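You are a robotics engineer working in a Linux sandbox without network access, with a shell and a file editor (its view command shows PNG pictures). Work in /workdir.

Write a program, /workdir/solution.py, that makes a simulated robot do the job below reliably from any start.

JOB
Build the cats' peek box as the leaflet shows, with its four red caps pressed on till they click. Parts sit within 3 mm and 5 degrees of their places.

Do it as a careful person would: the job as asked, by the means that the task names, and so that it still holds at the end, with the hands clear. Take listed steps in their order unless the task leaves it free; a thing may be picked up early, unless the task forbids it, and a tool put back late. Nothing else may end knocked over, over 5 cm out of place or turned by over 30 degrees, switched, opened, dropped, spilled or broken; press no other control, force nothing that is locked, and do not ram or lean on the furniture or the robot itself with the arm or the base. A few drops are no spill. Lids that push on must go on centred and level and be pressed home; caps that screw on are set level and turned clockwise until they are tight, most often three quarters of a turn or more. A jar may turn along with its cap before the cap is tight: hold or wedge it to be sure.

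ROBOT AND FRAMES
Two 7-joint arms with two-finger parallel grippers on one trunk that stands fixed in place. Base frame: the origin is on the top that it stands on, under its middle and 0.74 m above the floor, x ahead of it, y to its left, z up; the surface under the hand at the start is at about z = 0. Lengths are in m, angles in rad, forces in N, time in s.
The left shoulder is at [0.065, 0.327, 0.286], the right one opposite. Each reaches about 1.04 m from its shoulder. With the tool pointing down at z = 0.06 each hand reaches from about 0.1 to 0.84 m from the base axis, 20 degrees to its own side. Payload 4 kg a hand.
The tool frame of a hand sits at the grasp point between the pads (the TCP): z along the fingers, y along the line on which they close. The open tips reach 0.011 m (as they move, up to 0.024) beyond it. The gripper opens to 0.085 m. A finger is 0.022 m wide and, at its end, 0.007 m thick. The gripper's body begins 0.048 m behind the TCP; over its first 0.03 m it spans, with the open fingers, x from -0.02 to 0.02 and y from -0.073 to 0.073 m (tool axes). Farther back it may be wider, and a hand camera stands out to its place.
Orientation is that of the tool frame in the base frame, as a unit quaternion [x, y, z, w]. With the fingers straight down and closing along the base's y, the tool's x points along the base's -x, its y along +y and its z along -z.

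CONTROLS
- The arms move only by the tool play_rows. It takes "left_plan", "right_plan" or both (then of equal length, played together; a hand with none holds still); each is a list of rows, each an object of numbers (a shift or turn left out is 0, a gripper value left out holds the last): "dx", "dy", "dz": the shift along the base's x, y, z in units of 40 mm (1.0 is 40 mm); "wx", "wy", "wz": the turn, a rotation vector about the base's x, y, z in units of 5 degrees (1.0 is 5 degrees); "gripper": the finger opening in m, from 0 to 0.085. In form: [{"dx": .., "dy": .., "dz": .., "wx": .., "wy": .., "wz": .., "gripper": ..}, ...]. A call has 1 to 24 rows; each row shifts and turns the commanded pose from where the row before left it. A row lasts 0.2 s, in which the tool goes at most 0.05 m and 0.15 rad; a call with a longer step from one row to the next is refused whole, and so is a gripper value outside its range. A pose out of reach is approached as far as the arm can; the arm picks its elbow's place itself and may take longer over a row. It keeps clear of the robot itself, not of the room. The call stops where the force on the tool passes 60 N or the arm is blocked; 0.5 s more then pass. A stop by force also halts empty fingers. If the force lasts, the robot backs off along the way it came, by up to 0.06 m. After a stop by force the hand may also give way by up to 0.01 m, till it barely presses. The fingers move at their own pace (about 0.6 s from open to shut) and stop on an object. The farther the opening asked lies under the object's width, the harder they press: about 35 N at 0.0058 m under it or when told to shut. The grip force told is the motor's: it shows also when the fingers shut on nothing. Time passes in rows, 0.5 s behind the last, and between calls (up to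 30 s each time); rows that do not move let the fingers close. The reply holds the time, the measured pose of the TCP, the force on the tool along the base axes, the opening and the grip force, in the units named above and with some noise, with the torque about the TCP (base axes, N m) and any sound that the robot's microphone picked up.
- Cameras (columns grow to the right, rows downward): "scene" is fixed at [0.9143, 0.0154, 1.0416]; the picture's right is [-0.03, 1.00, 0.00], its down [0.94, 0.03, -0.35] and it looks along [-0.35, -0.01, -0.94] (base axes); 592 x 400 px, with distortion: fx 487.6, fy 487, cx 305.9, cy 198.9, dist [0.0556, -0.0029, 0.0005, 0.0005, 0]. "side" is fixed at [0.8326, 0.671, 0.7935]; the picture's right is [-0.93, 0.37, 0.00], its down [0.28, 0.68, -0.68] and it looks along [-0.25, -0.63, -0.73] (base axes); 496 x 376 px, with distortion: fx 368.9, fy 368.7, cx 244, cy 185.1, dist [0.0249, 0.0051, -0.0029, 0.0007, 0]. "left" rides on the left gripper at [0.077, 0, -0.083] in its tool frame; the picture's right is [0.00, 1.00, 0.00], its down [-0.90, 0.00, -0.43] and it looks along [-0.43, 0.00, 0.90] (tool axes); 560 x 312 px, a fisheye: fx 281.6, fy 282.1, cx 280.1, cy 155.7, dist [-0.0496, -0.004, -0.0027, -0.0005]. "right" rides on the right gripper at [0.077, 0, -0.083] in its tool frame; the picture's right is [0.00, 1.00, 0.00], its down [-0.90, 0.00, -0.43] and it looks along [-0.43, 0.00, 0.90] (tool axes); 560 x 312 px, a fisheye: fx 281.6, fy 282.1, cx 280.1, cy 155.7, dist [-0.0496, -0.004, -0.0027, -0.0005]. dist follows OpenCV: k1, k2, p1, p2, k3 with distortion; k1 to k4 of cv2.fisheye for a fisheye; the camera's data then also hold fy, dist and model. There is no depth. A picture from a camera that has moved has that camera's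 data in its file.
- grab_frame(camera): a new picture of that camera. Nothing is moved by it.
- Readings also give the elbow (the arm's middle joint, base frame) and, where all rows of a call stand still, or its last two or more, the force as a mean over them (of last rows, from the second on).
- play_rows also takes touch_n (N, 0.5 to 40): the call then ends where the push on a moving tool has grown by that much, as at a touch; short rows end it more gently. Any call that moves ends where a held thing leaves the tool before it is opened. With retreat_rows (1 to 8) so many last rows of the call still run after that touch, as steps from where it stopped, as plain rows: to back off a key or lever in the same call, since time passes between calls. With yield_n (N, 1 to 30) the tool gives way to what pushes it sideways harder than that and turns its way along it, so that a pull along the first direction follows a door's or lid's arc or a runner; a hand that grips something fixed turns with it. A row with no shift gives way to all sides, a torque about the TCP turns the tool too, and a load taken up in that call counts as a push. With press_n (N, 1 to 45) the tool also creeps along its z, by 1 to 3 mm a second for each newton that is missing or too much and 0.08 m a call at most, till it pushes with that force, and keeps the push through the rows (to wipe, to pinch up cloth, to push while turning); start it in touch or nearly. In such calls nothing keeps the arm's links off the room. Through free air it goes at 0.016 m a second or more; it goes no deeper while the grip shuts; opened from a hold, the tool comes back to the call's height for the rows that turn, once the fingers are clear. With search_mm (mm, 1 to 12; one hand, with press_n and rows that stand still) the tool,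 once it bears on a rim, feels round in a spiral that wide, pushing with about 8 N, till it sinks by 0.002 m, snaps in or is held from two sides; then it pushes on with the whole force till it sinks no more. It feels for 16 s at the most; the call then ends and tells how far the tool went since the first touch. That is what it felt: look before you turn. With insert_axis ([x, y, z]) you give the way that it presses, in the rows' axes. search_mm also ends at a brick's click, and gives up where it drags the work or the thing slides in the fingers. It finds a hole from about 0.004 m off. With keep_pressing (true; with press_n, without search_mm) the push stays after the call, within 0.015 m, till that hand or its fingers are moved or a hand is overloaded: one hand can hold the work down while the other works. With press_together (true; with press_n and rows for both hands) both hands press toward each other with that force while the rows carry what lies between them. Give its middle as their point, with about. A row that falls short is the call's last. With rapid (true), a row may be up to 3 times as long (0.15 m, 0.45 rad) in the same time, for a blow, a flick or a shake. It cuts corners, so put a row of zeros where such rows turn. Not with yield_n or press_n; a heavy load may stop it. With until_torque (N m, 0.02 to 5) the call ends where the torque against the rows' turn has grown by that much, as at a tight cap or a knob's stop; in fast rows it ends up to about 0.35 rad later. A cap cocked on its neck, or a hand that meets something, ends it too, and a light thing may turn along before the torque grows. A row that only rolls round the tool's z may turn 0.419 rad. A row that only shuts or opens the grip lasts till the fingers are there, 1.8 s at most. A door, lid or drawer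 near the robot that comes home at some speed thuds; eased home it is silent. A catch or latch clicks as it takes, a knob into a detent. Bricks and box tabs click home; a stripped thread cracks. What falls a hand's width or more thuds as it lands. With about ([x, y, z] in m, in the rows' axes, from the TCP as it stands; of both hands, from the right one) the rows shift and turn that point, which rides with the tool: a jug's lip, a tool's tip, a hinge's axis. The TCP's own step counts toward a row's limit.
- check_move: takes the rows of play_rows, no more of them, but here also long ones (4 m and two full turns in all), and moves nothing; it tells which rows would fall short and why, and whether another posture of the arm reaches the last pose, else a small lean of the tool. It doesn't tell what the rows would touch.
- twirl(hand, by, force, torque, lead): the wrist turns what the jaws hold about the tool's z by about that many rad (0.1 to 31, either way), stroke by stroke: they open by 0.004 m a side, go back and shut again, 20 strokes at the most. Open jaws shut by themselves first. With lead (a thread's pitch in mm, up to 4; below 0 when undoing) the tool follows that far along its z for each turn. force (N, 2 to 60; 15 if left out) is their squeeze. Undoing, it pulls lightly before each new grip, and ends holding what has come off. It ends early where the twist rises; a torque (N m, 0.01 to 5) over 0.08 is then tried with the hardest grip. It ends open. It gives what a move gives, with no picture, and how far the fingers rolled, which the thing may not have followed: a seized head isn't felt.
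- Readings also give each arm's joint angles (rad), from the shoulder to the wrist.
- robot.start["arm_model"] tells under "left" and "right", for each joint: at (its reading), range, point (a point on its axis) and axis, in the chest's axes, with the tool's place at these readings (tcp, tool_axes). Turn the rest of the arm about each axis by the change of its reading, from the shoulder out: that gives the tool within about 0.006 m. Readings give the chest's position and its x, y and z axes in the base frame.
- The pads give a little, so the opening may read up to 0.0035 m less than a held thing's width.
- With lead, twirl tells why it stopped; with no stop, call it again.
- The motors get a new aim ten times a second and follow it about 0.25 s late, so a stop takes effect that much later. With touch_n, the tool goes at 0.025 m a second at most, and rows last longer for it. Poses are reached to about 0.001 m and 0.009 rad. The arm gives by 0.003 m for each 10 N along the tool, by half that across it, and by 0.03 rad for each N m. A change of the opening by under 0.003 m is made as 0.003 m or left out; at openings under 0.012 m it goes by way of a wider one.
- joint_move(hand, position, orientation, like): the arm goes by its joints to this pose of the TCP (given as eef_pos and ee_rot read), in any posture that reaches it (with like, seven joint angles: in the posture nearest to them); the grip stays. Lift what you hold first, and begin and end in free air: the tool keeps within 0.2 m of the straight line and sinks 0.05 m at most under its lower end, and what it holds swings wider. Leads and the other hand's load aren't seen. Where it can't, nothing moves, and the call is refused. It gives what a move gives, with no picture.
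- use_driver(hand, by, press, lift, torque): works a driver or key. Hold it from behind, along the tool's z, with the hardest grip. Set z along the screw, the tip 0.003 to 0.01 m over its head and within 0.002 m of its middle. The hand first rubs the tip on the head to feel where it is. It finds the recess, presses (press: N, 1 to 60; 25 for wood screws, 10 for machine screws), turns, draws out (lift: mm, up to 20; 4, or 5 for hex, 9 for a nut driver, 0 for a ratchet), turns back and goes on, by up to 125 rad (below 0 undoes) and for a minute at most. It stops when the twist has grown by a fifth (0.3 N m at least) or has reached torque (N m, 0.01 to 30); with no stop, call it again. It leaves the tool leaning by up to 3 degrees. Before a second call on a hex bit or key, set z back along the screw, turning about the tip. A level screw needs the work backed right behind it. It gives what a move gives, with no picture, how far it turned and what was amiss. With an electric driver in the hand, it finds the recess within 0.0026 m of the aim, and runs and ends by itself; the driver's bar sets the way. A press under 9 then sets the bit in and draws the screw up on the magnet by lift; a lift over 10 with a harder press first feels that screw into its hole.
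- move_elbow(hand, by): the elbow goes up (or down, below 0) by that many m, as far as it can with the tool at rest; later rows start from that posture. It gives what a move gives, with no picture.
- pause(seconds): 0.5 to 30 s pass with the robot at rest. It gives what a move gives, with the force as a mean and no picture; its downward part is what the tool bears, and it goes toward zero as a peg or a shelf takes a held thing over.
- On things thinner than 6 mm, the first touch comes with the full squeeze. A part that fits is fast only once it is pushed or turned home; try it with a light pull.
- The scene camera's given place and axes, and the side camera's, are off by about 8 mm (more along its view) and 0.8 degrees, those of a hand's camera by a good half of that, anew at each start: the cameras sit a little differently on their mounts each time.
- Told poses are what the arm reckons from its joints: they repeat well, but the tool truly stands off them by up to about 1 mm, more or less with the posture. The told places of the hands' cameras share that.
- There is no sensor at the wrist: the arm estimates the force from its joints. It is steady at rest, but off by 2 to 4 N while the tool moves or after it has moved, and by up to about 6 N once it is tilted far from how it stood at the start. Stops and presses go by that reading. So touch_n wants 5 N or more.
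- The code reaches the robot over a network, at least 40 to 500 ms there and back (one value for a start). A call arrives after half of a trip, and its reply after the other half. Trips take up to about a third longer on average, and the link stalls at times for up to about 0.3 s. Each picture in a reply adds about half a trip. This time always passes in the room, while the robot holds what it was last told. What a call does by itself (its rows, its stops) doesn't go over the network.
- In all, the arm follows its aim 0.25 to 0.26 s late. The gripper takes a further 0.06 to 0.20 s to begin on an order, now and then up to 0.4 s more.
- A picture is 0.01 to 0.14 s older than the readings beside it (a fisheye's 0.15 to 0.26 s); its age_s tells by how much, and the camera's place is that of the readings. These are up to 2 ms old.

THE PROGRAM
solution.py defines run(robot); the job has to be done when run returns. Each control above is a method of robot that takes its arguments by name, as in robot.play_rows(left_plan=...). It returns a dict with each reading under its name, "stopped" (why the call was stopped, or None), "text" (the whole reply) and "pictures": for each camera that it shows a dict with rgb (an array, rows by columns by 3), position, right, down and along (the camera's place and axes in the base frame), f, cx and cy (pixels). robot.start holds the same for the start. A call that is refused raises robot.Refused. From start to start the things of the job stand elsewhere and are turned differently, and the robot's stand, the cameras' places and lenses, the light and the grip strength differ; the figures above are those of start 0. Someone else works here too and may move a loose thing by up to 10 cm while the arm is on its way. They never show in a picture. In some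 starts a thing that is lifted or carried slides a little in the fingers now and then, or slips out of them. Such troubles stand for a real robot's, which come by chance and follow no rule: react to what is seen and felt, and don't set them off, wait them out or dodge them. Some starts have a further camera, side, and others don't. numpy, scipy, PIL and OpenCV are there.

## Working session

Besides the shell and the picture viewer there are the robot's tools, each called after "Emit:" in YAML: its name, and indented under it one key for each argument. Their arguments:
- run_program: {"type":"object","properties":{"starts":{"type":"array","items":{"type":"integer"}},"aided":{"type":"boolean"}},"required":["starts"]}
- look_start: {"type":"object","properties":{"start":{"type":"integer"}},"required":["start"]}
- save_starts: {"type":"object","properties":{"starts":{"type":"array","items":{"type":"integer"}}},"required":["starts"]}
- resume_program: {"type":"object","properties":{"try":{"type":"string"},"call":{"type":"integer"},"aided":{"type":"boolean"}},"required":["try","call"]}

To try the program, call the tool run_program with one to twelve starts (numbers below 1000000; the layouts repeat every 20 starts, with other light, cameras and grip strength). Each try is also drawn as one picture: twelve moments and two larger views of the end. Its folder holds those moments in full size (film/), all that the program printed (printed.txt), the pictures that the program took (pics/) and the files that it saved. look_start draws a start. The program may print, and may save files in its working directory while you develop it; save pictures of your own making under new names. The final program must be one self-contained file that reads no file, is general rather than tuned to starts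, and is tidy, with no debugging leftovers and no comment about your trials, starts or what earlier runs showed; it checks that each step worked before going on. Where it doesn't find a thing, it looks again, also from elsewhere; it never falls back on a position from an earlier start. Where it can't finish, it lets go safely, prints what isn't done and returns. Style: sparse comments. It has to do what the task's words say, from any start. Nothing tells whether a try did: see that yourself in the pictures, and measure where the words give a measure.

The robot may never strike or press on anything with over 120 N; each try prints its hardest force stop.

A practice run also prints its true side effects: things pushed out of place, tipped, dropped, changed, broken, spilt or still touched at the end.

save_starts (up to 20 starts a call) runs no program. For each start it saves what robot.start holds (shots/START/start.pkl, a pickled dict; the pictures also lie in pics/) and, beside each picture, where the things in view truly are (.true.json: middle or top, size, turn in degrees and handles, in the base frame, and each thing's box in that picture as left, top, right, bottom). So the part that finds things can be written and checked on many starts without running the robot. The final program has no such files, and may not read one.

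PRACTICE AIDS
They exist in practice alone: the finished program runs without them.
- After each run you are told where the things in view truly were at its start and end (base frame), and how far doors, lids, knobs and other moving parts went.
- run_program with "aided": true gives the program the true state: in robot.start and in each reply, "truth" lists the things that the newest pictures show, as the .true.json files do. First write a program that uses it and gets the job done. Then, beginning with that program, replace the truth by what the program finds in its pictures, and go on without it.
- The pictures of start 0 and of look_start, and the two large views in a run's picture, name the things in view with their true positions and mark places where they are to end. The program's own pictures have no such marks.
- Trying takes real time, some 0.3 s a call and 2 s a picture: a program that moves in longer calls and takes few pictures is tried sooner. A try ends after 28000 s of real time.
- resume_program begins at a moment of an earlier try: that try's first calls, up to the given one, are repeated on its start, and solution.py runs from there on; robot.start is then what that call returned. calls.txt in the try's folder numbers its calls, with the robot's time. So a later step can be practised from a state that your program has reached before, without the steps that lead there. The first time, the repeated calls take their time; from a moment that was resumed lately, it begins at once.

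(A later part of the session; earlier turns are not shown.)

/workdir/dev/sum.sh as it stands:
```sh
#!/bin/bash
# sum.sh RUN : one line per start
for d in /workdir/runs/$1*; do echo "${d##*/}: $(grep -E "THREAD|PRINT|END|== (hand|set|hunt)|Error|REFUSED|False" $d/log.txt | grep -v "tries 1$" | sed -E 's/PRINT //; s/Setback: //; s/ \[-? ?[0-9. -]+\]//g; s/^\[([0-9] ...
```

Emit:
run_program:
  starts: [280,281,283,285,286,291,293,295,298,299]
  aided: true

```text
start 280: the program ran to its end; ended at 1319 s after 714 calls; force stops 0; side effects: none; picture: runs/022_start280/film.png
truly, at the start (base frame, m): corner post middle [0.635, -0.305, 0.053], turned 180.0 degrees; corner post middle [0.635, -0.239, 0.053], turned 90.0 degrees; corner post middle [0.612, -0.367, 0.042], turned -70.0 degrees; corner post middle [0.635, -0.107, 0.053], turned 180.0 degrees; long wall middle [0.455, 0.355, 0.038], turned 90.0 degrees; short wall middle [0.555, 0.355, 0.039], turned 90.0 degrees; long wall middle [0.405, 0.355, 0.038], turned 90.0 degrees; short wall middle [0.505, 0.355, 0.039], turned 90.0 degrees; long divider middle [0.655, 0.355, 0.04], turned 90.0 degrees; short divider middle [0.605, 0.355, 0.041], turned 90.0 degrees; peek box lid middle [0.465, -0.205, 0.033], turned 90.0 degrees; post cap middle [0.648, -0.01, 0.02], turned 90.0 degrees; post cap middle [0.648, 0.05, 0.02], turned 90.0 degrees; post cap middle [0.648, 0.11, 0.02], turned 90.0 degrees; post cap middle [0.648, 0.17, 0.02], turned 90.0 degrees; peek box floor middle [0.5, 0.08, 0.018], turned 90.0 degrees
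truly, at the end (base frame, m): corner post middle [0.568, -0.017, 0.057], turned 90.0 degrees; corner post middle [0.433, -0.017, 0.057], turned -1.0 degrees; corner post middle [0.567, 0.177, 0.057], turned -179.0 degrees; corner post middle [0.433, 0.177, 0.057], turned -91.0 degrees; long wall middle [0.567, 0.08, 0.054], turned 90.0 degrees; short wall middle [0.501, -0.017, 0.055], turned 0.0 degrees; long wall middle [0.433, 0.08, 0.054], turned 90.0 degrees; short wall middle [0.501, 0.177, 0.055], turned 0.0 degrees; long divider middle [0.5, 0.08, 0.052], turned 90.0 degrees; short divider middle [0.5, 0.08, 0.053], turned -180.0 degrees; peek box lid middle [0.5, 0.08, 0.099], turned -90.0 degrees; post cap middle [0.433, -0.017, 0.1], turned 180.0 degrees; post cap middle [0.567, 0.177, 0.1], turned 85.0 degrees; post cap middle [0.433, 0.177, 0.1], turned 91.0 degrees; post cap middle [0.568, -0.017, 0.1], turned 15.0 degrees; tea towel middle [0.75, -0.702, 0.142], its own corners [[0.917, -0.815, 0.14], [0.915, -0.811, 0.142], [0.908, -0.812, 0.143], [0.904, -0.812, 0.146]], 27% lying open

start 281: the program ran to its end; ended at 1380 s after 761 calls; force stops 0; side effects: none; picture: runs/022_start281/film.png
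truly, at the start (base frame, m): corner post middle [0.628, -0.369, 0.042], turned 157.0 degrees; corner post middle [0.595, -0.404, 0.013], turned -159.0 degrees; corner post middle [0.524, -0.404, 0.013], turned 165.0 degrees; corner post middle [0.635, -0.107, 0.053], turned -180.0 degrees; long wall middle [0.455, 0.355, 0.038], turned 90.0 degrees; short wall middle [0.555, 0.355, 0.039], turned 90.0 degrees; long wall middle [0.405, 0.355, 0.038], turned 90.0 degrees; short wall middle [0.505, 0.355, 0.039], turned 90.0 degrees; long divider middle [0.655, 0.355, 0.04], turned 90.0 degrees; short divider middle [0.605, 0.355, 0.041], turned 90.0 degrees; peek box lid middle [0.465, -0.205, 0.033], turned 90.0 degrees; post cap middle [0.648, -0.01, 0.02], turned 90.0 degrees; post cap middle [0.686, -0.125, 0.02], turned 55.0 degrees; post cap middle [0.648, 0.11, 0.02], turned 90.0 degrees; post cap middle [0.691, 0.082, 0.02], turned 68.0 degrees; peek box floor middle [0.5, 0.08, 0.018], turned 90.0 degrees
truly, at the end (base frame, m): corner post middle [0.433, -0.017, 0.057], turned 0.0 degrees; corner post middle [0.568, 0.178, 0.057], turned -180.0 degrees; corner post middle [0.568, -0.017, 0.057], turned 90.0 degrees; corner post middle [0.434, 0.177, 0.057], turned -90.0 degrees; long wall middle [0.568, 0.081, 0.054], turned 90.0 degrees; short wall middle [0.501, 0.178, 0.055], turned 0.0 degrees; long wall middle [0.434, 0.081, 0.054], turned 90.0 degrees; short wall middle [0.501, -0.017, 0.055], turned 180.0 degrees; long divider middle [0.501, 0.08, 0.052], turned -90.0 degrees; short divider middle [0.501, 0.08, 0.053], turned 0.0 degrees; peek box lid middle [0.501, 0.081, 0.099], turned -90.0 degrees; post cap middle [0.433, -0.017, 0.1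], turned 116.0 degrees; post cap middle [0.568, -0.017, 0.1], turned -27.0 degrees; post cap middle [0.434, 0.177, 0.1], turned 179.0 degrees; post cap middle [0.568, 0.177, 0.1], turned 153.0 degrees; tea towel middle [0.75, -0.701, 0.142], its own corners [[0.917, -0.815, 0.14], [0.915, -0.811, 0.142], [0.909, -0.812, 0.143], [0.904, -0.812, 0.146]], 27% lying open

start 283: the program ran to its end; ended at 1473 s after 757 calls; force stops 0; side effects: none; picture: runs/022_start283/film.png
truly, at the start (base frame, m): corner post middle [0.613, -0.47, 0.042], turned 134.0 degrees; corner post middle [0.679, -0.439, 0.052], turned -148.0 degrees; corner post middle [0.635, -0.273, 0.053], turned 0.0 degrees; corner post middle [0.677, -0.22, 0.052], turned 134.0 degrees; long wall middle [0.455, 0.255, 0.038], turned 90.0 degrees; short wall middle [0.555, 0.255, 0.039], turned 90.0 degrees; long wall middle [0.405, 0.255, 0.038], turned 90.0 degrees; short wall middle [0.505, 0.255, 0.039], turned 90.0 degrees; long divider middle [0.655, 0.255, 0.04], turned 90.0 degrees; short divider middle [0.605, 0.255, 0.041], turned 90.0 degrees; peek box lid middle [0.465, -0.305, 0.033], turned 90.0 degrees; post cap middle [0.648, -0.11, 0.02], turned 90.0 degrees; post cap middle [0.713, -0.028, 0.014], turned 26.0 degrees; post cap middle [0.526, 0.124, 0.02], turned -84.0 degrees; post cap middle [0.648, 0.07, 0.02], turned 90.0 degrees; peek box leaflet middle [0.227, 0.073, 0.133], turned 91.0 degrees
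truly, at the end (base frame, m): corner post middle [0.568, -0.117, 0.057], turned 90.0 degrees; corner post middle [0.567, 0.077, 0.057], turned -179.0 degrees; corner post middle [0.434, -0.117, 0.057], turned 0.0 degrees; corner post middle [0.433, 0.077, 0.057], turned -91.0 degrees; long wall middle [0.567, -0.02, 0.054], turned -90.0 degrees; short wall middle [0.5, 0.077, 0.055], turned 180.0 degrees; long wall middle [0.434, -0.02, 0.054], turned 90.0 degrees; short wall middle [0.501, -0.117, 0.055], turned -180.0 degrees; long divider middle [0.5, -0.02, 0.052], turned 90.0 degrees; short divider middle [0.5, -0.021, 0.053], turned -180.0 degrees; peek box lid middle [0.425, -0.495, 0.022], turned 1.0 degrees; post cap middle [0.648, -0.11, 0.02], turned 90.0 degrees; post cap middle [0.714, -0.028, 0.014], turned 26.0 degrees; post cap middle [0.526, 0.124, 0.02], turned -84.0 degrees; post cap middle [0.648, 0.07, 0.02], turned 90.0 degrees

start 285: the program ran to its end; ended at 1215 s after 752 calls; force stops 0; side effects: none; picture: runs/022_start285/film.png
truly, at the start (base frame, m): corner post middle [0.572, -0.519, 0.013], turned 164.0 degrees; corner post middle [0.635, -0.339, 0.053], turned 90.0 degrees; corner post middle [0.635, -0.273, 0.053], turned 0.0 degrees; corner post middle [0.593, -0.221, 0.052], turned -97.0 degrees; long wall middle [0.455, 0.255, 0.038], turned 90.0 degrees; short wall middle [0.555, 0.255, 0.039], turned 90.0 degrees; long wall middle [0.405, 0.255, 0.038], turned 90.0 degrees; short wall middle [0.505, 0.255, 0.039], turned 90.0 degrees; long divider middle [0.655, 0.255, 0.04], turned 90.0 degrees; short divider middle [0.605, 0.255, 0.041], turned 90.0 degrees; peek box lid middle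 [0.465, -0.305, 0.033], turned 90.0 degrees; post cap middle [0.648, -0.11, 0.02], turned 90.0 degrees; post cap middle [0.502, 0.147, 0.02], turned -112.0 degrees; post cap middle [0.648, 0.01, 0.02], turned 90.0 degrees; post cap middle [0.648, 0.07, 0.02], turned 90.0 degrees; peek box floor middle [0.5, -0.02, 0.018], turned 90.0 degrees
truly, at the end (base frame, m): corner post middle [0.567, 0.077, 0.057], turned -180.0 degrees; corner post middle [0.568, -0.117, 0.057], turned 90.0 degrees; corner post middle [0.434, -0.118, 0.057], turned -1.0 degrees; corner post middle [0.433, 0.076, 0.057], turned -90.0 degrees; long wall middle [0.567, -0.02, 0.054], turned 90.0 degrees; short wall middle [0.5, 0.077, 0.055], turned -180.0 degrees; long wall middle [0.434, -0.021, 0.054], turned -90.0 degrees; short wall middle [0.501, -0.118, 0.055], turned -180.0 degrees; long divider middle [0.501, -0.021, 0.052], turned 90.0 degrees; short divider middle [0.501, -0.021, 0.053], turned -180.0 degrees; peek box lid middle [0.5, -0.02, 0.099], turned -90.0 degrees; post cap middle [0.568, -0.117, 0.1], turned 170.0 degrees; post cap middle [0.567, 0.077, 0.1], turned 160.0 degrees; post cap middle [0.434, -0.118, 0.1], turned -2.0 degrees; post cap middle [0.433, 0.076, 0.1], turned -112.0 degrees

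start 286: the program ran to its end; ended at 1700 s after 890 calls; force stops 0; side effects: none; picture: runs/022_start286/film.png
truly, at the start (base frame, m): corner post middle [0.582, -0.325, 0.042], turned -102.0 degrees; corner post middle [0.693, -0.374, 0.013], turned -174.0 degrees; corner post middle [0.645, -0.37, 0.013], turned -172.0 degrees; corner post middle [0.635, -0.057, 0.053], turned -180.0 degrees; long wall middle [0.455, 0.405, 0.038], turned 90.0 degrees; short wall middle [0.555, 0.405, 0.039], turned 90.0 degrees; long wall middle [0.405, 0.405, 0.038], turned 90.0 degrees; short wall middle [0.505, 0.405, 0.039], turned 90.0 degrees; long divider middle [0.655, 0.405, 0.04], turned 90.0 degrees; short divider middle [0.605, 0.405, 0.041], turned 90.0 degrees; peek box lid middle [0.465, -0.155, 0.033], turned 90.0 degrees; post cap middle [0.648, 0.04, 0.02], turned 90.0 degrees; post cap middle [0.693, 0.138, 0.02], turned -175.0 degrees; post cap middle [0.648, 0.16, 0.02], turned 90.0 degrees; post cap middle [0.713, 0.177, 0.014], turned 2.0 degrees; peek box leaflet middle [0.207, 0.052, 0.133], turned 95.0 degrees
truly, at the end (base frame, m): corner post middle [0.433, 0.033, 0.057], turned 0.0 degrees; corner post middle [0.567, 0.227, 0.057], turned -180.0 degrees; corner post middle [0.433, 0.227, 0.057], turned -90.0 degrees; corner post middle [0.567, 0.033, 0.057], turned 90.0 degrees; long wall middle [0.434, 0.13, 0.054], turned -90.0 degrees; short wall middle [0.501, 0.033, 0.055], turned 180.0 degrees; long wall middle [0.567, 0.131, 0.054], turned -90.0 degrees; short wall middle [0.5, 0.227, 0.055], turned -180.0 degrees; long divider middle [0.501, 0.13, 0.052], turned 90.0 degrees; short divider middle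 [0.501, 0.13, 0.053], turned -180.0 degrees; peek box lid middle [0.5, 0.131, 0.099], turned 90.0 degrees; post cap middle [0.433, 0.227, 0.1], turned -174.0 degrees; post cap middle [0.433, 0.033, 0.1], turned 76.0 degrees; post cap middle [0.567, 0.033, 0.1], turned -160.0 degrees; post cap middle [0.567, 0.227, 0.1], turned 83.0 degrees; tea towel middle [0.75, -0.651, 0.142], its own corners [[0.917, -0.765, 0.14], [0.915, -0.761, 0.142], [0.909, -0.762, 0.143], [0.904, -0.762, 0.146]], 27% lying open

start 291: the program ran to its end; ended at 1321 s after 727 calls; force stops 0; side effects: none; picture: runs/022_start291/film.png
truly, at the start (base frame, m): corner post middle [0.567, -0.52, 0.013], turned -166.0 degrees; corner post middle [0.671, -0.474, 0.042], turned 142.0 degrees; corner post middle [0.635, -0.273, 0.053], turned 0.0 degrees; corner post middle [0.635, -0.207, 0.053], turned -180.0 degrees; long wall middle [0.455, 0.255, 0.038], turned 90.0 degrees; short wall middle [0.555, 0.255, 0.039], turned 90.0 degrees; long wall middle [0.405, 0.255, 0.038], turned 90.0 degrees; short wall middle [0.505, 0.255, 0.039], turned 90.0 degrees; long divider middle [0.655, 0.255, 0.04], turned 90.0 degrees; short divider middle [0.605, 0.255, 0.041], turned 90.0 degrees; peek box lid middle [0.405, -0.341, 0.031], turned 3.0 degrees; post cap middle [0.648, -0.11, 0.02], turned 90.0 degrees; post cap middle [0.648, -0.05, 0.02], turned 90.0 degrees; post cap middle [0.648, 0.01, 0.02], turned 90.0 degrees; post cap middle [0.648, 0.07, 0.02], turned 90.0 degrees; peek box floor middle [0.5, -0.02, 0.018], turned 90.0 degrees
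truly, at the end (base frame, m): corner post middle [0.568, 0.077, 0.057], turned 180.0 degrees; corner post middle [0.568, -0.117, 0.057], turned 90.0 degrees; corner post middle [0.433, -0.117, 0.057], turned -1.0 degrees; corner post middle [0.434, 0.077, 0.057], turned -90.0 degrees; long wall middle [0.568, -0.02, 0.054], turned -90.0 degrees; short wall middle [0.501, -0.117, 0.055], turned -180.0 degrees; long wall middle [0.434, -0.02, 0.054], turned -90.0 degrees; short wall middle [0.501, 0.077, 0.055], turned 180.0 degrees; long divider middle [0.501, -0.02, 0.052], turned 90.0 degrees; short divider middle [0.501, -0.02, 0.053], turned 180.0 degrees; peek box lid middle [0.5, -0.02, 0.099], turned 90.0 degrees; post cap middle [0.568, -0.117, 0.1], turned 88.0 degrees; post cap middle [0.434, 0.077, 0.1], turned 104.0 degrees; post cap middle [0.568, 0.077, 0.1], turned 102.0 degrees; post cap middle [0.433, -0.117, 0.1], turned 5.0 degrees

start 293: the program ran to its end; ended at 2345 s after 1290 calls; force stops 0; side effects: none; picture: runs/022_start293/film.png
truly, at the start (base frame, m): corner post middle [0.519, -0.409, 0.013], turned -5.0 degrees; corner post middle [0.635, -0.239, 0.053], turned 90.0 degrees; corner post middle [0.635, -0.173, 0.053], turned 0.0 degrees; corner post middle [0.709, 0.165, 0.042], turned -86.0 degrees; long wall middle [0.455, 0.355, 0.038], turned 90.0 degrees; short wall middle [0.555, 0.355, 0.039], turned 90.0 degrees; long wall middle [0.405, 0.355, 0.038], turned 90.0 degrees; short wall middle [0.505, 0.355, 0.039], turned 90.0 degrees; long divider middle [0.655, 0.355, 0.04], turned 90.0 degrees; short divider middle [0.605, 0.355, 0.041], turned 90.0 degrees; peek box lid middle [0.405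, -0.275, 0.033], turned 90.0 degrees; post cap middle [0.577, -0.126, 0.02], turned -104.0 degrees; post cap middle [0.648, 0.05, 0.02], turned 90.0 degrees; post cap middle [0.696, 0.078, 0.02], turned -130.0 degrees; post cap middle [0.651, 0.09, 0.02], turned -177.0 degrees; peek box floor middle [0.5, 0.08, 0.018], turned 90.0 degrees
truly, at the end (base frame, m): corner post middle [0.431, -0.017, 0.057], turned 1.0 degrees; corner post middle [0.563, 0.178, 0.057], turned -179.0 degrees; corner post middle [0.565, -0.016, 0.057], turned 90.0 degrees; corner post middle [0.429, 0.177, 0.057], turned -89.0 degrees; long wall middle [0.43, 0.08, 0.054], turned -89.0 degrees; short wall middle [0.498, -0.017, 0.055], turned 1.0 degrees; long wall middle [0.564, 0.081, 0.055], turned 91.0 degrees; short wall middle [0.496, 0.177, 0.055], turned 1.0 degrees; long divider middle [0.496, 0.081, 0.052], turned 91.0 degrees; short divider middle [0.497, 0.081, 0.053], turned -179.0 degrees; peek box lid middle [0.496, 0.08, 0.099], turned 91.0 degrees; post cap middle [0.431, -0.017, 0.1], turned -137.0 degrees; post cap middle [0.563, 0.178, 0.1], turned -58.0 degrees; post cap middle [0.565, -0.016, 0.1], turned -144.0 degrees; post cap middle [0.429, 0.177, 0.1], turned 94.0 degrees; tea towel middle [0.75, -0.702, 0.142], its own corners [[0.917, -0.815, 0.14], [0.915, -0.811, 0.142], [0.908, -0.812, 0.143], [0.904, -0.812, 0.146]], 27% lying open

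start 295: the program ran to its end; ended at 1793 s after 981 calls; force stops 0; side effects: none; picture: runs/022_start295/film.png
truly, at the start (base frame, m): corner post middle [0.625, -0.435, 0.052], turned 75.0 degrees; corner post middle [0.567, -0.523, 0.013], turned -161.0 degrees; corner post middle [0.585, -0.273, 0.053], turned 0.0 degrees; corner post middle [0.585, -0.207, 0.053], turned -180.0 degrees; long wall middle [0.405, 0.255, 0.038], turned 90.0 degrees; short wall middle [0.505, 0.255, 0.039], turned 90.0 degrees; long wall middle [0.355, 0.255, 0.038], turned 90.0 degrees; short wall middle [0.455, 0.255, 0.039], turned 90.0 degrees; long divider middle [0.605, 0.255, 0.04], turned 90.0 degrees; short divider middle [0.555, 0.255, 0.041], turned 90.0 degrees; peek box lid middle [0.415, -0.305, 0.033], turned 90.0 degrees; post cap middle [0.598, -0.11, 0.02], turned 90.0 degrees; post cap middle [0.598, -0.05, 0.02], turned 90.0 degrees; post cap middle [0.598, 0.01, 0.02], turned 90.0 degrees; post cap middle [0.598, 0.07, 0.02], turned 90.0 degrees; peek box floor middle [0.45, -0.02, 0.018], turned 90.0 degrees
truly, at the end (base frame, m): corner post middle [0.517, -0.116, 0.057], turned 90.0 degrees; corner post middle [0.517, 0.078, 0.057], turned 180.0 degrees; corner post middle [0.383, -0.116, 0.057], turned -1.0 degrees; corner post middle [0.383, 0.078, 0.057], turned -90.0 degrees; long wall middle [0.517, -0.02, 0.054], turned 90.0 degrees; short wall middle [0.451, -0.116, 0.055], turned 0.0 degrees; long wall middle [0.383, -0.02, 0.054], turned -90.0 degrees; short wall middle [0.451, 0.078, 0.055], turned -180.0 degrees; long divider middle [0.45, -0.019, 0.052], turned -90.0 degrees; short divider middle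 [0.45, -0.019, 0.053], turned -180.0 degrees; peek box lid middle [0.45, -0.019, 0.099], turned 90.0 degrees; post cap middle [0.383, -0.116, 0.1], turned 13.0 degrees; post cap middle [0.517, -0.116, 0.1], turned -151.0 degrees; post cap middle [0.517, 0.078, 0.1], turned -74.0 degrees; post cap middle [0.383, 0.078, 0.1], turned 140.0 degrees; tea towel middle [0.7, -0.801, 0.142], its own corners [[0.867, -0.915, 0.14], [0.865, -0.911, 0.142], [0.859, -0.912, 0.143], [0.854, -0.912, 0.146]], 27% lying open

start 298: the program ran to its end; ended at 1998 s after 1091 calls; force stops 0; side effects: none; picture: runs/022_start298/film.png
truly, at the start (base frame, m): corner post middle [0.672, -0.447, 0.052], turned -52.0 degrees; corner post middle [0.635, -0.339, 0.053], turned 90.0 degrees; corner post middle [0.578, -0.524, 0.013], turned 161.0 degrees; corner post middle [0.692, -0.221, 0.052], turned 130.0 degrees; long wall middle [0.455, 0.255, 0.038], turned 90.0 degrees; short wall middle [0.555, 0.255, 0.039], turned 90.0 degrees; long wall middle [0.405, 0.255, 0.038], turned 90.0 degrees; short wall middle [0.505, 0.255, 0.039], turned 90.0 degrees; long divider middle [0.655, 0.255, 0.04], turned 90.0 degrees; short divider middle [0.605, 0.255, 0.041], turned 90.0 degrees; peek box lid middle [0.465, -0.305, 0.033], turned 90.0 degrees; post cap middle [0.697, -0.02, 0.02], turned -89.0 degrees; post cap middle [0.591, -0.227, 0.02], turned 149.0 degrees; post cap middle [0.648, -0.025, 0.02], turned -177.0 degrees; post cap middle [0.648, 0.07, 0.02], turned 90.0 degrees; peek box leaflet middle [0.204, 0.036, 0.133], turned 96.0 degrees
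truly, at the end (base frame, m): corner post middle [0.434, 0.078, 0.057], turned -90.0 degrees; corner post middle [0.434, -0.116, 0.057], turned 0.0 degrees; corner post middle [0.568, 0.078, 0.057], turned -180.0 degrees; corner post middle [0.568, -0.117, 0.057], turned 90.0 degrees; long wall middle [0.568, -0.02, 0.054], turned 90.0 degrees; short wall middle [0.501, -0.117, 0.055], turned 180.0 degrees; long wall middle [0.434, -0.019, 0.054], turned -90.0 degrees; short wall middle [0.501, 0.078, 0.055], turned 0.0 degrees; long divider middle [0.501, -0.02, 0.052], turned -90.0 degrees; short divider middle [0.501, -0.02, 0.053], turned 180.0 degrees; peek box lid middle [0.501, -0.02, 0.099], turned -90.0 degrees; post cap middle [0.434, -0.116, 0.1], turned 19.0 degrees; post cap middle [0.568, -0.117, 0.1], turned -123.0 degrees; post cap middle [0.434, 0.078, 0.1], turned -100.0 degrees; post cap middle [0.568, 0.078, 0.1], turned 153.0 degrees

start 299: the program ran to its end; ended at 1350 s after 728 calls; force stops 0; side effects: none; picture: runs/022_start299/film.png
truly, at the start (base frame, m): corner post middle [0.58, -0.372, 0.042], turned -130.0 degrees; corner post middle [0.635, -0.239, 0.053], turned 90.0 degrees; corner post middle [0.635, -0.173, 0.053], turned 0.0 degrees; corner post middle [0.598, -0.121, 0.052], turned 135.0 degrees; long wall middle [0.455, 0.355, 0.038], turned 90.0 degrees; short wall middle [0.555, 0.355, 0.039], turned 90.0 degrees; long wall middle [0.405, 0.355, 0.038], turned 90.0 degrees; short wall middle [0.505, 0.355, 0.039], turned 90.0 degrees; long divider middle [0.655, 0.355, 0.04], turned 90.0 degrees; short divider middle [0.605, 0.355, 0.041], turned 90.0 degrees; peek box lid middle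 [0.465, -0.205, 0.033], turned 90.0 degrees; post cap middle [0.648, -0.01, 0.02], turned 90.0 degrees; post cap middle [0.648, 0.05, 0.02], turned 90.0 degrees; post cap middle [0.5, 0.254, 0.02], turned -96.0 degrees; post cap middle [0.648, 0.17, 0.02], turned 90.0 degrees; peek box floor middle [0.5, 0.08, 0.018], turned 90.0 degrees
truly, at the end (base frame, m): corner post middle [0.568, -0.017, 0.057], turned 90.0 degrees; corner post middle [0.434, -0.017, 0.057], turned 0.0 degrees; corner post middle [0.433, 0.177, 0.057], turned -90.0 degrees; corner post middle [0.568, 0.177, 0.057], turned -180.0 degrees; long wall middle [0.568, 0.081, 0.054], turned 90.0 degrees; short wall middle [0.501, 0.177, 0.055], turned -180.0 degrees; long wall middle [0.434, 0.08, 0.054], turned 90.0 degrees; short wall middle [0.501, -0.017, 0.055], turned 0.0 degrees; long divider middle [0.5, 0.08, 0.052], turned -90.0 degrees; short divider middle [0.501, 0.08, 0.053], turned -180.0 degrees; peek box lid middle [0.501, 0.08, 0.099], turned -90.0 degrees; post cap middle [0.568, -0.017, 0.1], turned 23.0 degrees; post cap middle [0.433, 0.177, 0.1], turned 117.0 degrees; post cap middle [0.434, -0.017, 0.1], turned -19.0 degrees; post cap middle [0.568, 0.177, 0.1], turned 117.0 degrees; tea towel middle [0.75, -0.701, 0.142], its own corners [[0.917, -0.815, 0.14], [0.915, -0.811, 0.142], [0.909, -0.812, 0.143], [0.904, -0.812, 0.146]], 27% lying open
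```

```bash
cd /workdir && dev/sum.sh 022 40; echo; awk '/== add lid/{f=1} f' runs/022_start283/log.txt | cut -c1-220 | head -120
```

```text
022_start280: 714 The peek box is built.|714 END cpu 207 MB 336|
022_start281: 258 == hand_over  #49|311 == hand_over  #59|727 REFUSED joint_move it found no way there; nothing moved|729 REFUSED joint_move it found no way there; nothing moved|731 REFUSED joint_move it found no way there; nothing moved|758 The peek box is built.|758 END cpu 218 MB 330|
022_start283: 582 THREAD lid 15 tries 6|582 the lid does not go in|596 sits short wall False misfit 4.2 lead 106 true[ 2.2 -1.   0.6] yaw|596 sits short wall False misfit 2.3 lead 108 true[-0.8 -1.   0.8] yaw|596 sits long wall False misfit 3.1 lead 68 true[ 0.2 -0.3 -0.3] yaw-9|596 sits long wall False misfit 3.2 lead 130 true[ 1.2 -1.7 -0.3] yaw9|596 sits post False misfit 2.6 lead 5 true[-0.8 -1.7  0.5] yaw-91.0 ti|596 sits post False misfit 1.0 lead -2 true[ 2.2 -1.7  0.4] yaw0.0 til|596 sits post False misfit 1.0 lead -2 true[ 2.2 -0.3  0.3] yaw90.0 ti|596 sits post False misfit 1.3 lead 4 true[-0.8 -0.3  0.5] yaw-179.0 t|596 sits short divider False misfit 2.8 lead 7 true[ 0.2 -2.   0.7] ya|596 sits long divider False misfit 2.2 lead -3 true[ 0.2 -1.  -0.3] ya|596 the box has come apart|596 == set_down  #144|627 REFUSED joint_move it found no way there; nothing moved|645 REFUSED joint_move it found no way there; nothing moved|647 REFUSED joint_move it found no way there; nothing moved|679 inspect post False +3 0.67 17 z[0. 0. 1.] yaw-178 true[-0.1  0.6  |679 lost a post|691 == hunt post #166|754 Not done: 1 x lid to fit, 4 x cap to fit|754 END cpu 235 MB 334|
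022_start285: 283 == hand_over  #55|425 THREAD long wall 58 tries 2|432 sits long wall False misfit 2.7 lead 192 true[-0.3  0.4 -0.5] yaw9|752 The peek box is built.|752 END cpu 217 MB 330|
022_start286: 244 == hand_over  #49|297 == hand_over  #59|299 lost a post|314 == hunt post #66|342 == hand_over  #72|407 REFUSED joint_move it found no way there; nothing moved|409 REFUSED joint_move it found no way there; nothing moved|411 REFUSED joint_move it found no way there; nothing moved|413 REFUSED joint_move it found no way there; nothing moved|415 REFUSED joint_move it found no way there; nothing moved|417 REFUSED joint_move it found no way there; nothing moved|419 REFUSED joint_move it found no way there; nothing moved|421 REFUSED joint_move it found no way there; nothing moved|447 THREAD long wall 58 tries 2|453 sits long wall False misfit 4.0 lead 160 true[-0.6  0.9 -0.3] yaw-|473 REFUSED joint_move it found no way there; nothing moved|475 REFUSED joint_move it found no way there; nothing moved|477 REFUSED joint_move it found no way there; nothing moved|479 REFUSED joint_move it found no way there; nothing moved|648 REFUSED joint_move it found no way there; nothing moved|650 REFUSED joint_move it found no way there; nothing moved|652 REFUSED joint_move it found no way there; nothing moved|656 the lid is not to be made out in the hand|656 == set_down  #149|875 The peek box is built.|875 END cpu 245 MB 336|
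022_start291: 275 == hand_over  #54|727 The peek box is built.|727 END cpu 207 MB 330|
022_start293: 203 the post is not to be made out in the hand|203 == set_down  #35|322 == hand_over  #61|373 == hand_over  #71|377 lost a post|392 == hunt post #78|441 == hand_over  #85|499 lost a long wall|512 sits post False misfit 3.6 lead 22 true[-1.6 -0.2  0.8] yaw-179.0 |512 == hunt long wall #104|584 the post does not go home|623 the post does not go home|728 the fingers missed the long wall|740 sits post False misfit 2.8 lead 14 true[-3.9 -1.2  0. ] yaw-89.0 t|740 sits post False misfit 0.9 lead 11 true[-2.9  0.2  0. ] yaw-178.0 |740 sits short divider False misfit 2.9 lead 4 true[-3.3 -0.5  0.3] ya|826 == hand_over  #180|1149 the cap is not where it was|1175 inspect cap False +3 0.01 -3 z[ 0. -0.  1.] yaw-165 true[ -9.1 -9|1175 lost a cap|1188 == hunt cap #273|1221 the cap has shifted in the hand|1221 == set_down  #279|1290 The peek box is built.|1290 END cpu 359 MB 336|
022_start295: 183 THREAD short divider 30 tries 6|183 the short divider does not go in|190 there is no view of the table|190 == set_down  #35|211 sits long divider False misfit 3.3 lead -1 true[-6.9  0.  -0.6] ya|431 THREAD post 12 tries 2|446 == hand_over  #87|507 lost a long wall|520 == hunt long wall #106|908 lost a cap|922 == hunt cap #205|981 The peek box is built.|981 END cpu 281 MB 330|
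022_start298: 132 lost a short divider|146 == hunt short divider #23|174 the short divider had to be pushed clear|204 the short divider had to be pushed clear|227 inspect short divider False +3 0.08 4 z[-0.84  0.    0.55] yaw90 t|227 lost a short divider|242 == hunt short divider #41|286 the short divider had to be pushed clear|310 inspect short divider False +3 0.07 4 z[-0.83 -0.    0.55] yaw90 t|310 lost a short divider|324 == hunt short divider #55|352 the short divider had to be pushed clear|494 THREAD post 12 tries 2|541 == hand_over  #104|545 lost a post|560 == hunt post #111|589 == hand_over  #117|729 THREAD long wall 58 tries 2|787 THREAD short wall 58 tries 2|804 lost a short wall|817 == hunt short wall #178|1091 The peek box is built.|1091 END cpu 307 MB 337|
022_start299: 464 THREAD short wall 58 tries 2|728 The peek box is built.|728 END cpu 215 MB 336|

[515 991] == add lid #118
[522 1008] inspect lid True +2 0.87 437 [ 465 -305   18] z[0. 0. 1.] yaw-90 true[0.2 0.3 0.1] yaw90.0 tilt0 #119
[522 1008] PLAN lid 0.0 [ 465 -305   18] z[0. 0. 1.] yaw-90 seat [ 0.  0. 74.] right [ 0  0 34] z[ 0.  0. -1.] yaw60 lean 0 0 cpu 0.1 #120
[527 1018] take right err [-0.02 -0.81  0.03  0.09 -0.14 -0.08] true[0.3 0.3 0.2] yaw90.0 tilt0
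[528 1020]    width 0.0216 40.0 [0.7, 0.7, 3.2]
[540 1047] gauge [0.77 0.8  0.76] inhand [-0.8  0.2  0.1  0.  -0.4 -0.3] floor [ 0.7  0.6  0.1 -0.1] obs [-0.5 -0.7 -0.1] err [ 0.4 -1.2 33.  -0.1 -0.6  0.1] #121
[541 1050]       lower 24.0 [0. 0.] [-0.2  0.5 23.9 -0.  -0.   0.1] [-0.2, 0.4, 2.6]
[543 1050] gauge [0.77 0.79 0.76] inhand [-0.9  0.1  0.2  0.  -0.5 -0.4] floor [-0.2  3.1 -0.2 -0. ] obs [-0.4 -0.6  0.2] err [-0.1 -2.7 24.  -0.  -0.1  0.2] #122
[544 1054]       lower 21.0 [0. 0.] [ 0.4 -0.8 20.9 -0.  -0.1  0.2] [0.7, -0.7, 1.7]
[545 1055]       lower 17.5 [0. 0.] [-0.2  0.5 17.9 -0.   0.4 -0.3] [0.4, 1.3, 0.0]
[546 1057]     play_rows stopped in row 4 (right hand): touch
[546 1057]       lower 8.0 [0. 0.] [ 0.3  0.8 14.9  0.   0.3 -0.4] [-0.8, 0.8, 1.6]
[548 1057] gauge [0.77 0.77 0.79] inhand [-1.   0.1  0.1  0.  -1.  -0.5] floor [0.1 0.  0.1 0. ] obs [-0.3 -0.8 -0.3] err [ 0.4  0.7 14.8 -0.2 -0.2 -0.3] #123
[548 1057]       lift [15.65 14.66]
[551 1060] gauge [0.78 0.81 0.75] inhand [-1.   0.1  0.1  0.  -1.  -0.5] floor [-0.2  0.9 -0.  -0. ] obs [-0.4 -0.9 -0.4] err [-0.6 -0.4 21.9 -0.2 -0.2 -0.2] #124
[552 1064]       lower 17.5 [0. 0.] [ 0.6 -0.6 17.2 -0.2 -0.2  0.4] [0.3, -0.9, 2.8]
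[553 1066]     play_rows stopped in row 5 (right hand): touch
[553 1066]       lower 8.0 [0. 0.] [ 1.  -0.3 14.7 -0.2 -0.2  0.3] [-1.4, -0.2, 3.9]
[555 1066] gauge [0.77 0.77 0.8 ] inhand [-1.   0.1  0.1  0.1 -1.  -0.6] floor [ 0.2  0.  -0.  -0. ] obs [-0.4 -0.9 -0.2] err [ 0.8 -0.2 14.8 -0.3 -0.2  0.3] #125
[555 1066]       lift [15.63 14.59]
[558 1069] gauge [0.76 0.8  0.77] inhand [-1.   0.1  0.1  0.  -1.1 -0.6] floor [ 0.   2.9 -0.1  0. ] obs [-0.2 -1.  -0.7] err [-0.1 -3.3 22.4 -0.3 -0.3  0.4] #126
[559 1073]       lower 21.0 [0.  0.6] [-0.7  0.6 20.6  0.3  0.2 -0.2] [-1.1, 0.3, 0.0]
[560 1075]       lower 17.5 [0.  0.6] [-0.7 -0.5 17.5 -0.1  0.2 -0.2] [-0.1, 0.2, 1.2]
[561 1076]     play_rows stopped in row 5 (right hand): touch
[561 1076]       lower 8.0 [0.  0.6] [ 0.1  0.2 15.  -0.1  0.  -0.2] [0.6, 0.9, 2.7]
[563 1076] gauge [0.76 0.78 0.81] inhand [-1.1  0.2  0.1  0.  -1.4 -0.7] floor [ 0.1  0.1  0.1 -0. ] obs [-0.2 -1.  -0.4] err [ 0.1  0.1 14.9 -0.2 -0.3 -0.1] #127
[563 1076]       lift [15.78 14.86]
[566 1080] gauge [0.78 0.82 0.77] inhand [-1.1  0.1  0.  -0.1 -1.5 -0.7] floor [-0.1  2.  -0.1 -0.1] obs [-0.3 -0.8 -0.6] err [ 0.  -2.  22.2 -0.2 -0.4  0. ] #128
[567 1083]       lower 21.0 [ 0.  -0.6] [ 0.3  0.3 20.2 -0.2  0.2  0.1] [-1.0, 1.7, 0.7]
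[568 1085]       lower 17.5 [ 0.  -0.6] [ 0.3 -0.5 17.9  0.4  0.   0. ] [0.4, 0.0, 0.8]
[569 1086]     play_rows stopped in row 4 (right hand): touch
[569 1086]       lower 8.0 [ 0.  -0.6] [ 1.3  0.  15.   0.1 -0.  -0.1] [-0.2, 0.4, 5.7]
[571 1086] gauge [0.77 0.76 0.81] inhand [-1.2  0.1  0.   0.1 -2.  -0.8] floor [ 0.3  0.   0.1 -0. ] obs [-0.7 -0.9 -0.3] err [ 1.1  0.  14.9 -0.3 -0.3  0. ] #129
[571 1086]       lift [15.94 14.9 ]
[574 1090] gauge [0.76 0.79 0.81] inhand [-1.2  0.1 -0.   0.1 -2.1 -0.8] floor [-0.5  0.1  0.   0.2] obs [-0.  -0.9 -0.9] err [ 1.   0.  22.4 -0.2 -0.3 -0. ] #130
[575 1093]       lower 21.0 [1.1 0.3] [-0.1  0.6 21.1 -0.2 -0.3 -0.1] [-0.4, 0.5, 0.5]
[576 1095]       lower 17.5 [1.1 0.3] [-0.7  0.5 17.1 -0.3  0.  -0.1] [-1.5, 0.6, 1.1]
[577 1096]     play_rows stopped in row 5 (right hand): touch
[577 1096]       lower 8.0 [1.1 0.3] [ 0.2  1.3 14.9  0.1  0.   0.5] [0.5, 0.6, 2.6]
[579 1096] gauge [0.77 0.77 0.8 ] inhand [-1.3  0.1  0.   0.3 -2.5 -0.9] floor [ 0.7  1.5 -0.   0. ] obs [-0.1 -0.6 -0.4] err [-0.4 -0.3 14.9 -0.3 -0.2  0.5] #131
[579 1096]       lift [15.83 14.66]
[582 1100] gauge [0.76 0.81 0.76] inhand [-1.3  0.1  0.   0.3 -2.6 -0.9] floor [-0.5  1.3 -0.  -0.1] obs [-0.2 -0.9 -0.6] err [-0.4 -1.7 22.3 -0.1 -0.3  0.6] #132
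[582 1100] THREAD lid 15 tries 6
[582 1100] PRINT Setback: the lid does not go in
[582 1100]       lift [22.96 22.55]
[583 1103] == review  #133
[596 1125] register 0.36 [-0.8 -0.4  0.  -0.1]
[596 1125] register 0.36 [-0.7  0.   0.  -0.3]
[596 1125] register 0.38 [ 2.8 -2.7 -0.1 -0.6]
[596 1125] register 0.2 [-0.3 -1.8 -0.1 -0.5]
[596 1125] register 0.33 [ 0.1 -0.6 -0.1  0.5]
[596 1125] register 0.22 [-0.5 -1.4 -0.2 -0.7]
[596 1125] register 0.65 [ 2.3 -1.6 -0.1  1.3]
[596 1125] sits short wall False [ 2.3 -1.8 -0.5  0.1  0.4  1.2] misfit 4.2 [  0.45 133.83] lead 106 true[ 2.2 -1.   0.6] yaw-180.0 tilt0 #134
[596 1125] sits short wall False [-0.4 -1.  -0.9  0.6 -0.2  0.3] misfit 2.3 [  0.43 285.34] lead 108 true[-0.8 -1.   0.8] yaw180.0 tilt0 #135
[596 1125] sits long wall False [ 1.  -0.2 -1.  -0.9  0.3 -0.6] misfit 3.1 [  0.25 206.37] lead 68 true[ 0.2 -0.3 -0.3] yaw-90.0 tilt0 #136
[596 1125] sits long wall False [ 0.4 -2.1 -0.6  0.4  0.4  0.5] misfit 3.2 [  0.49 328.87] lead 130 true[ 1.2 -1.7 -0.3] yaw90.0 tilt0 #137
[596 1125] sits post False [-0.7 -2.2 -0.5 -0.6  0.2  0.7] misfit 2.6 [  0.43 232.16] lead 5 true[-0.8 -1.7  0.5] yaw-91.0 tilt0 #138
[596 1125] sits post False [ 0.6 -0.5 -0.5  0.2 -0.1 -0.1] misfit 1.0 [  0.33 125.67] lead -2 true[ 2.2 -1.7  0.4] yaw0.0 tilt0 #139
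[596 1125] sits post False [-0.6  0.2 -0.4 -0.1 -0.2 -0.1] misfit 1.0 [ 0.06 57.69] lead -2 true[ 2.2 -0.3  0.3] yaw90.0 tilt0 #140
[596 1125] sits post False [ 0.4 -0.2 -0.7  0.1 -0.3  1.9] misfit 1.3 [  0.35 248.82] lead 4 true[-0.8 -0.3  0.5] yaw-179.0 tilt0 #141
[596 1125] sits short divider False [ 0.1 -1.4  1.5 -1.  -0.6  1.1] misfit 2.8 [  0.24 347.49] lead 7 true[ 0.2 -2.   0.7] yaw-180.0 tilt0 #142
[596 1125] sits long divider False [ 0.5 -1.4  0.3 -0.4  0.2  0.5] misfit 2.2 [  0.28 285.07] lead -3 true[ 0.2 -1.  -0.3] yaw90.0 tilt0 #143
[596 1125] PRINT Setback: the box has come apart
[596 1125] == set_down  #144
[600 1148]     play_rows stopped in row 8 (right hand): touch
[602 1151] == review  #145
[615 1176] register 0.76 [ 0.8 -0.8 -0.2  0.6]
[615 1176] == add long divider #146
[622 1190] inspect long divider True +2 0.83 10 [501 -20  22] z[ 0. -0.  1.] yaw90 true[-0.8  0.4 -0.4] yaw90.0 tilt0 #147
[622 1190] == add short divider #148
[626 1195] check left hand would fall short: row 13, 14, 15 (row 13: the arm would meet the other arm; short by 0.003 m and 0.122 rad; no clear posture reaches the last pose from here; it does with the tool turned by [-0
[627 1198] REFUSED joint_move it found no way there; nothing moved
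[631 1206] inspect short divider True +2 0.86 5 [501 -21  22] z[-0. -0.  1.] yaw180 true[-0.7  0.   0.3] yaw-180.0 tilt0 #149
[631 1206] == add post #150
[643 1233] inspect post True +3 0.71 24 [434  76  15] z[-0.  0.  1.] yaw-91 true[-0.9  0.8  0. ] yaw-91.0 tilt0 #151
[643 1233] == add post #152
[644 1233] check left hand would fall short: row 9, 10, 11, 12, 13 (row 9: the arm would meet the other arm; short by 0.009 m and 0.122 rad; no clear posture reaches the last pose from here; it does with the tool turned 
[645 1236] REFUSED joint_move it found no way there; nothing moved
[646 1236] check left hand would fall short: row 13, 14, 15, 16, 17, 18, 19, 20, 21, 22, 24 (row 13: the arm would meet the other arm; short by 0.013 m and 0.122 rad; no clear posture reaches the last pose from here; it 
[647 1238] REFUSED joint_move it found no way there; nothing moved
[653 1249] inspect post True +2 0.75 17 [ 434 -117   14] z[0. 0. 1.] yaw-0 true[0.4 0.1 0.3] yaw0.0 tilt0 #153
[653 1249] == add post #154
[663 1268] cand post [((0.7), [568, -117, 57]), ((0.7), [568, -117, 57]), ((0.7), [568, -117, 57])] #155
[669 1285] inspect post True +4 0.71 16 [ 568 -117   15] z[ 0. -0.  1.] yaw91 true[0.4 0.2 0. ] yaw90.0 tilt0 #156
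[669 1285] == add post #157
[679 1307] cand post [] #158
[679 1307] inspect post False +3 0.67 17 [567  76  15] z[0. 0. 1.] yaw-178 true[-0.1  0.6  0.1] yaw-179.0 tilt0 #159
[679 1307] PRINT Setback: lost a post
[679 1307] == review  #160
[691 1331] register 0.75 [-0.2 -1.2  0.1 -0. ]
[691 1331] sits post True [ 0.1 -0.1 -0.  -0.1  0.1 -0.6] misfit 0.5 [  0.74 285.95] lead 17 true[-0.5  0.9  0.6] yaw-91.0 tilt0 #161
[691 1331] sits post True [ 0.1  0.3  0.4 -0.  -0.1  0.5] misfit 0.6 [  0.66 173.54] lead 8 true[0.6 0.9 0.5] yaw0.0 tilt0 #162
[691 1331] sits post True [ 0.3  0.2  0.5 -0.2 -0.1 -0.5] misfit 0.8 [  0.73 264.4 ] lead 9 true[0.6 1.  0.5] yaw90.0 tilt0 #163
[691 1331] sits short divider True [-0.2 -0.1  0.1 -0.1 -0.  -0. ] misfit 0.3 [  0.8  492.49] lead 7 true[-0.5 -0.   0.8] yaw-180.0 tilt0 #164
[691 1331] sits long divider True [-0.   0.1  0.1  0.  -0.  -0. ] misfit 0.2 [  0.83 576.25] lead 6 true[-0.5  1.  -0.2] yaw90.0 tilt0 #165
[691 1331] == hunt post #166
[709 1372] cand post [((0.73), [568, 77, 57])] #167
[712 1385] inspect post True +1 0.73 23 [568  77  15] z[ 0. -0.  1.] yaw-179 true[-0.5  0.2  0.1] yaw-179.0 tilt0 #168
[712 1385] == add post #169
[723 1409] inspect post True +3 0.72 24 [567  77  15] z[ 0. -0.  1.] yaw-180 true[-0.2  0.1  0.1] yaw-179.0 tilt0 #170
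[723 1409] == add long wall #171
[730 1422] inspect long wall True +2 0.89 303 [568 -20  84] z[-0.  0. -1.] yaw90 true[-1.  -0.4 -1. ] yaw-90.0 tilt0 #172
[730 1422] == add long wall #173
[737 1436] inspect long wall True +2 0.91 314 [434 -21  26] z[0. 0. 1.] yaw90 true[-0.1  0.8 -0.6] yaw90.0 tilt0 #174
[737 1436] == add short wall #175
[744 1450] inspect short wall True +2 0.81 215 [ 502 -117   27] z[-0.  0.  1.] yaw-0 true[-0.7  0.3 -0.2] yaw-180.0 tilt0 #176
[744 1450] == add short wall #177
[751 1465] inspect short wall True +2 0.81 205 [501  76  26] z[0. 0. 1.] yaw-180 true[-0.6  0.8  0.2] yaw180.0 tilt0 #178
[754 1473] PRINT Not done: 1 x lid to fit, 4 x cap to fit
[754 1473] END cpu 235 MB 334
```

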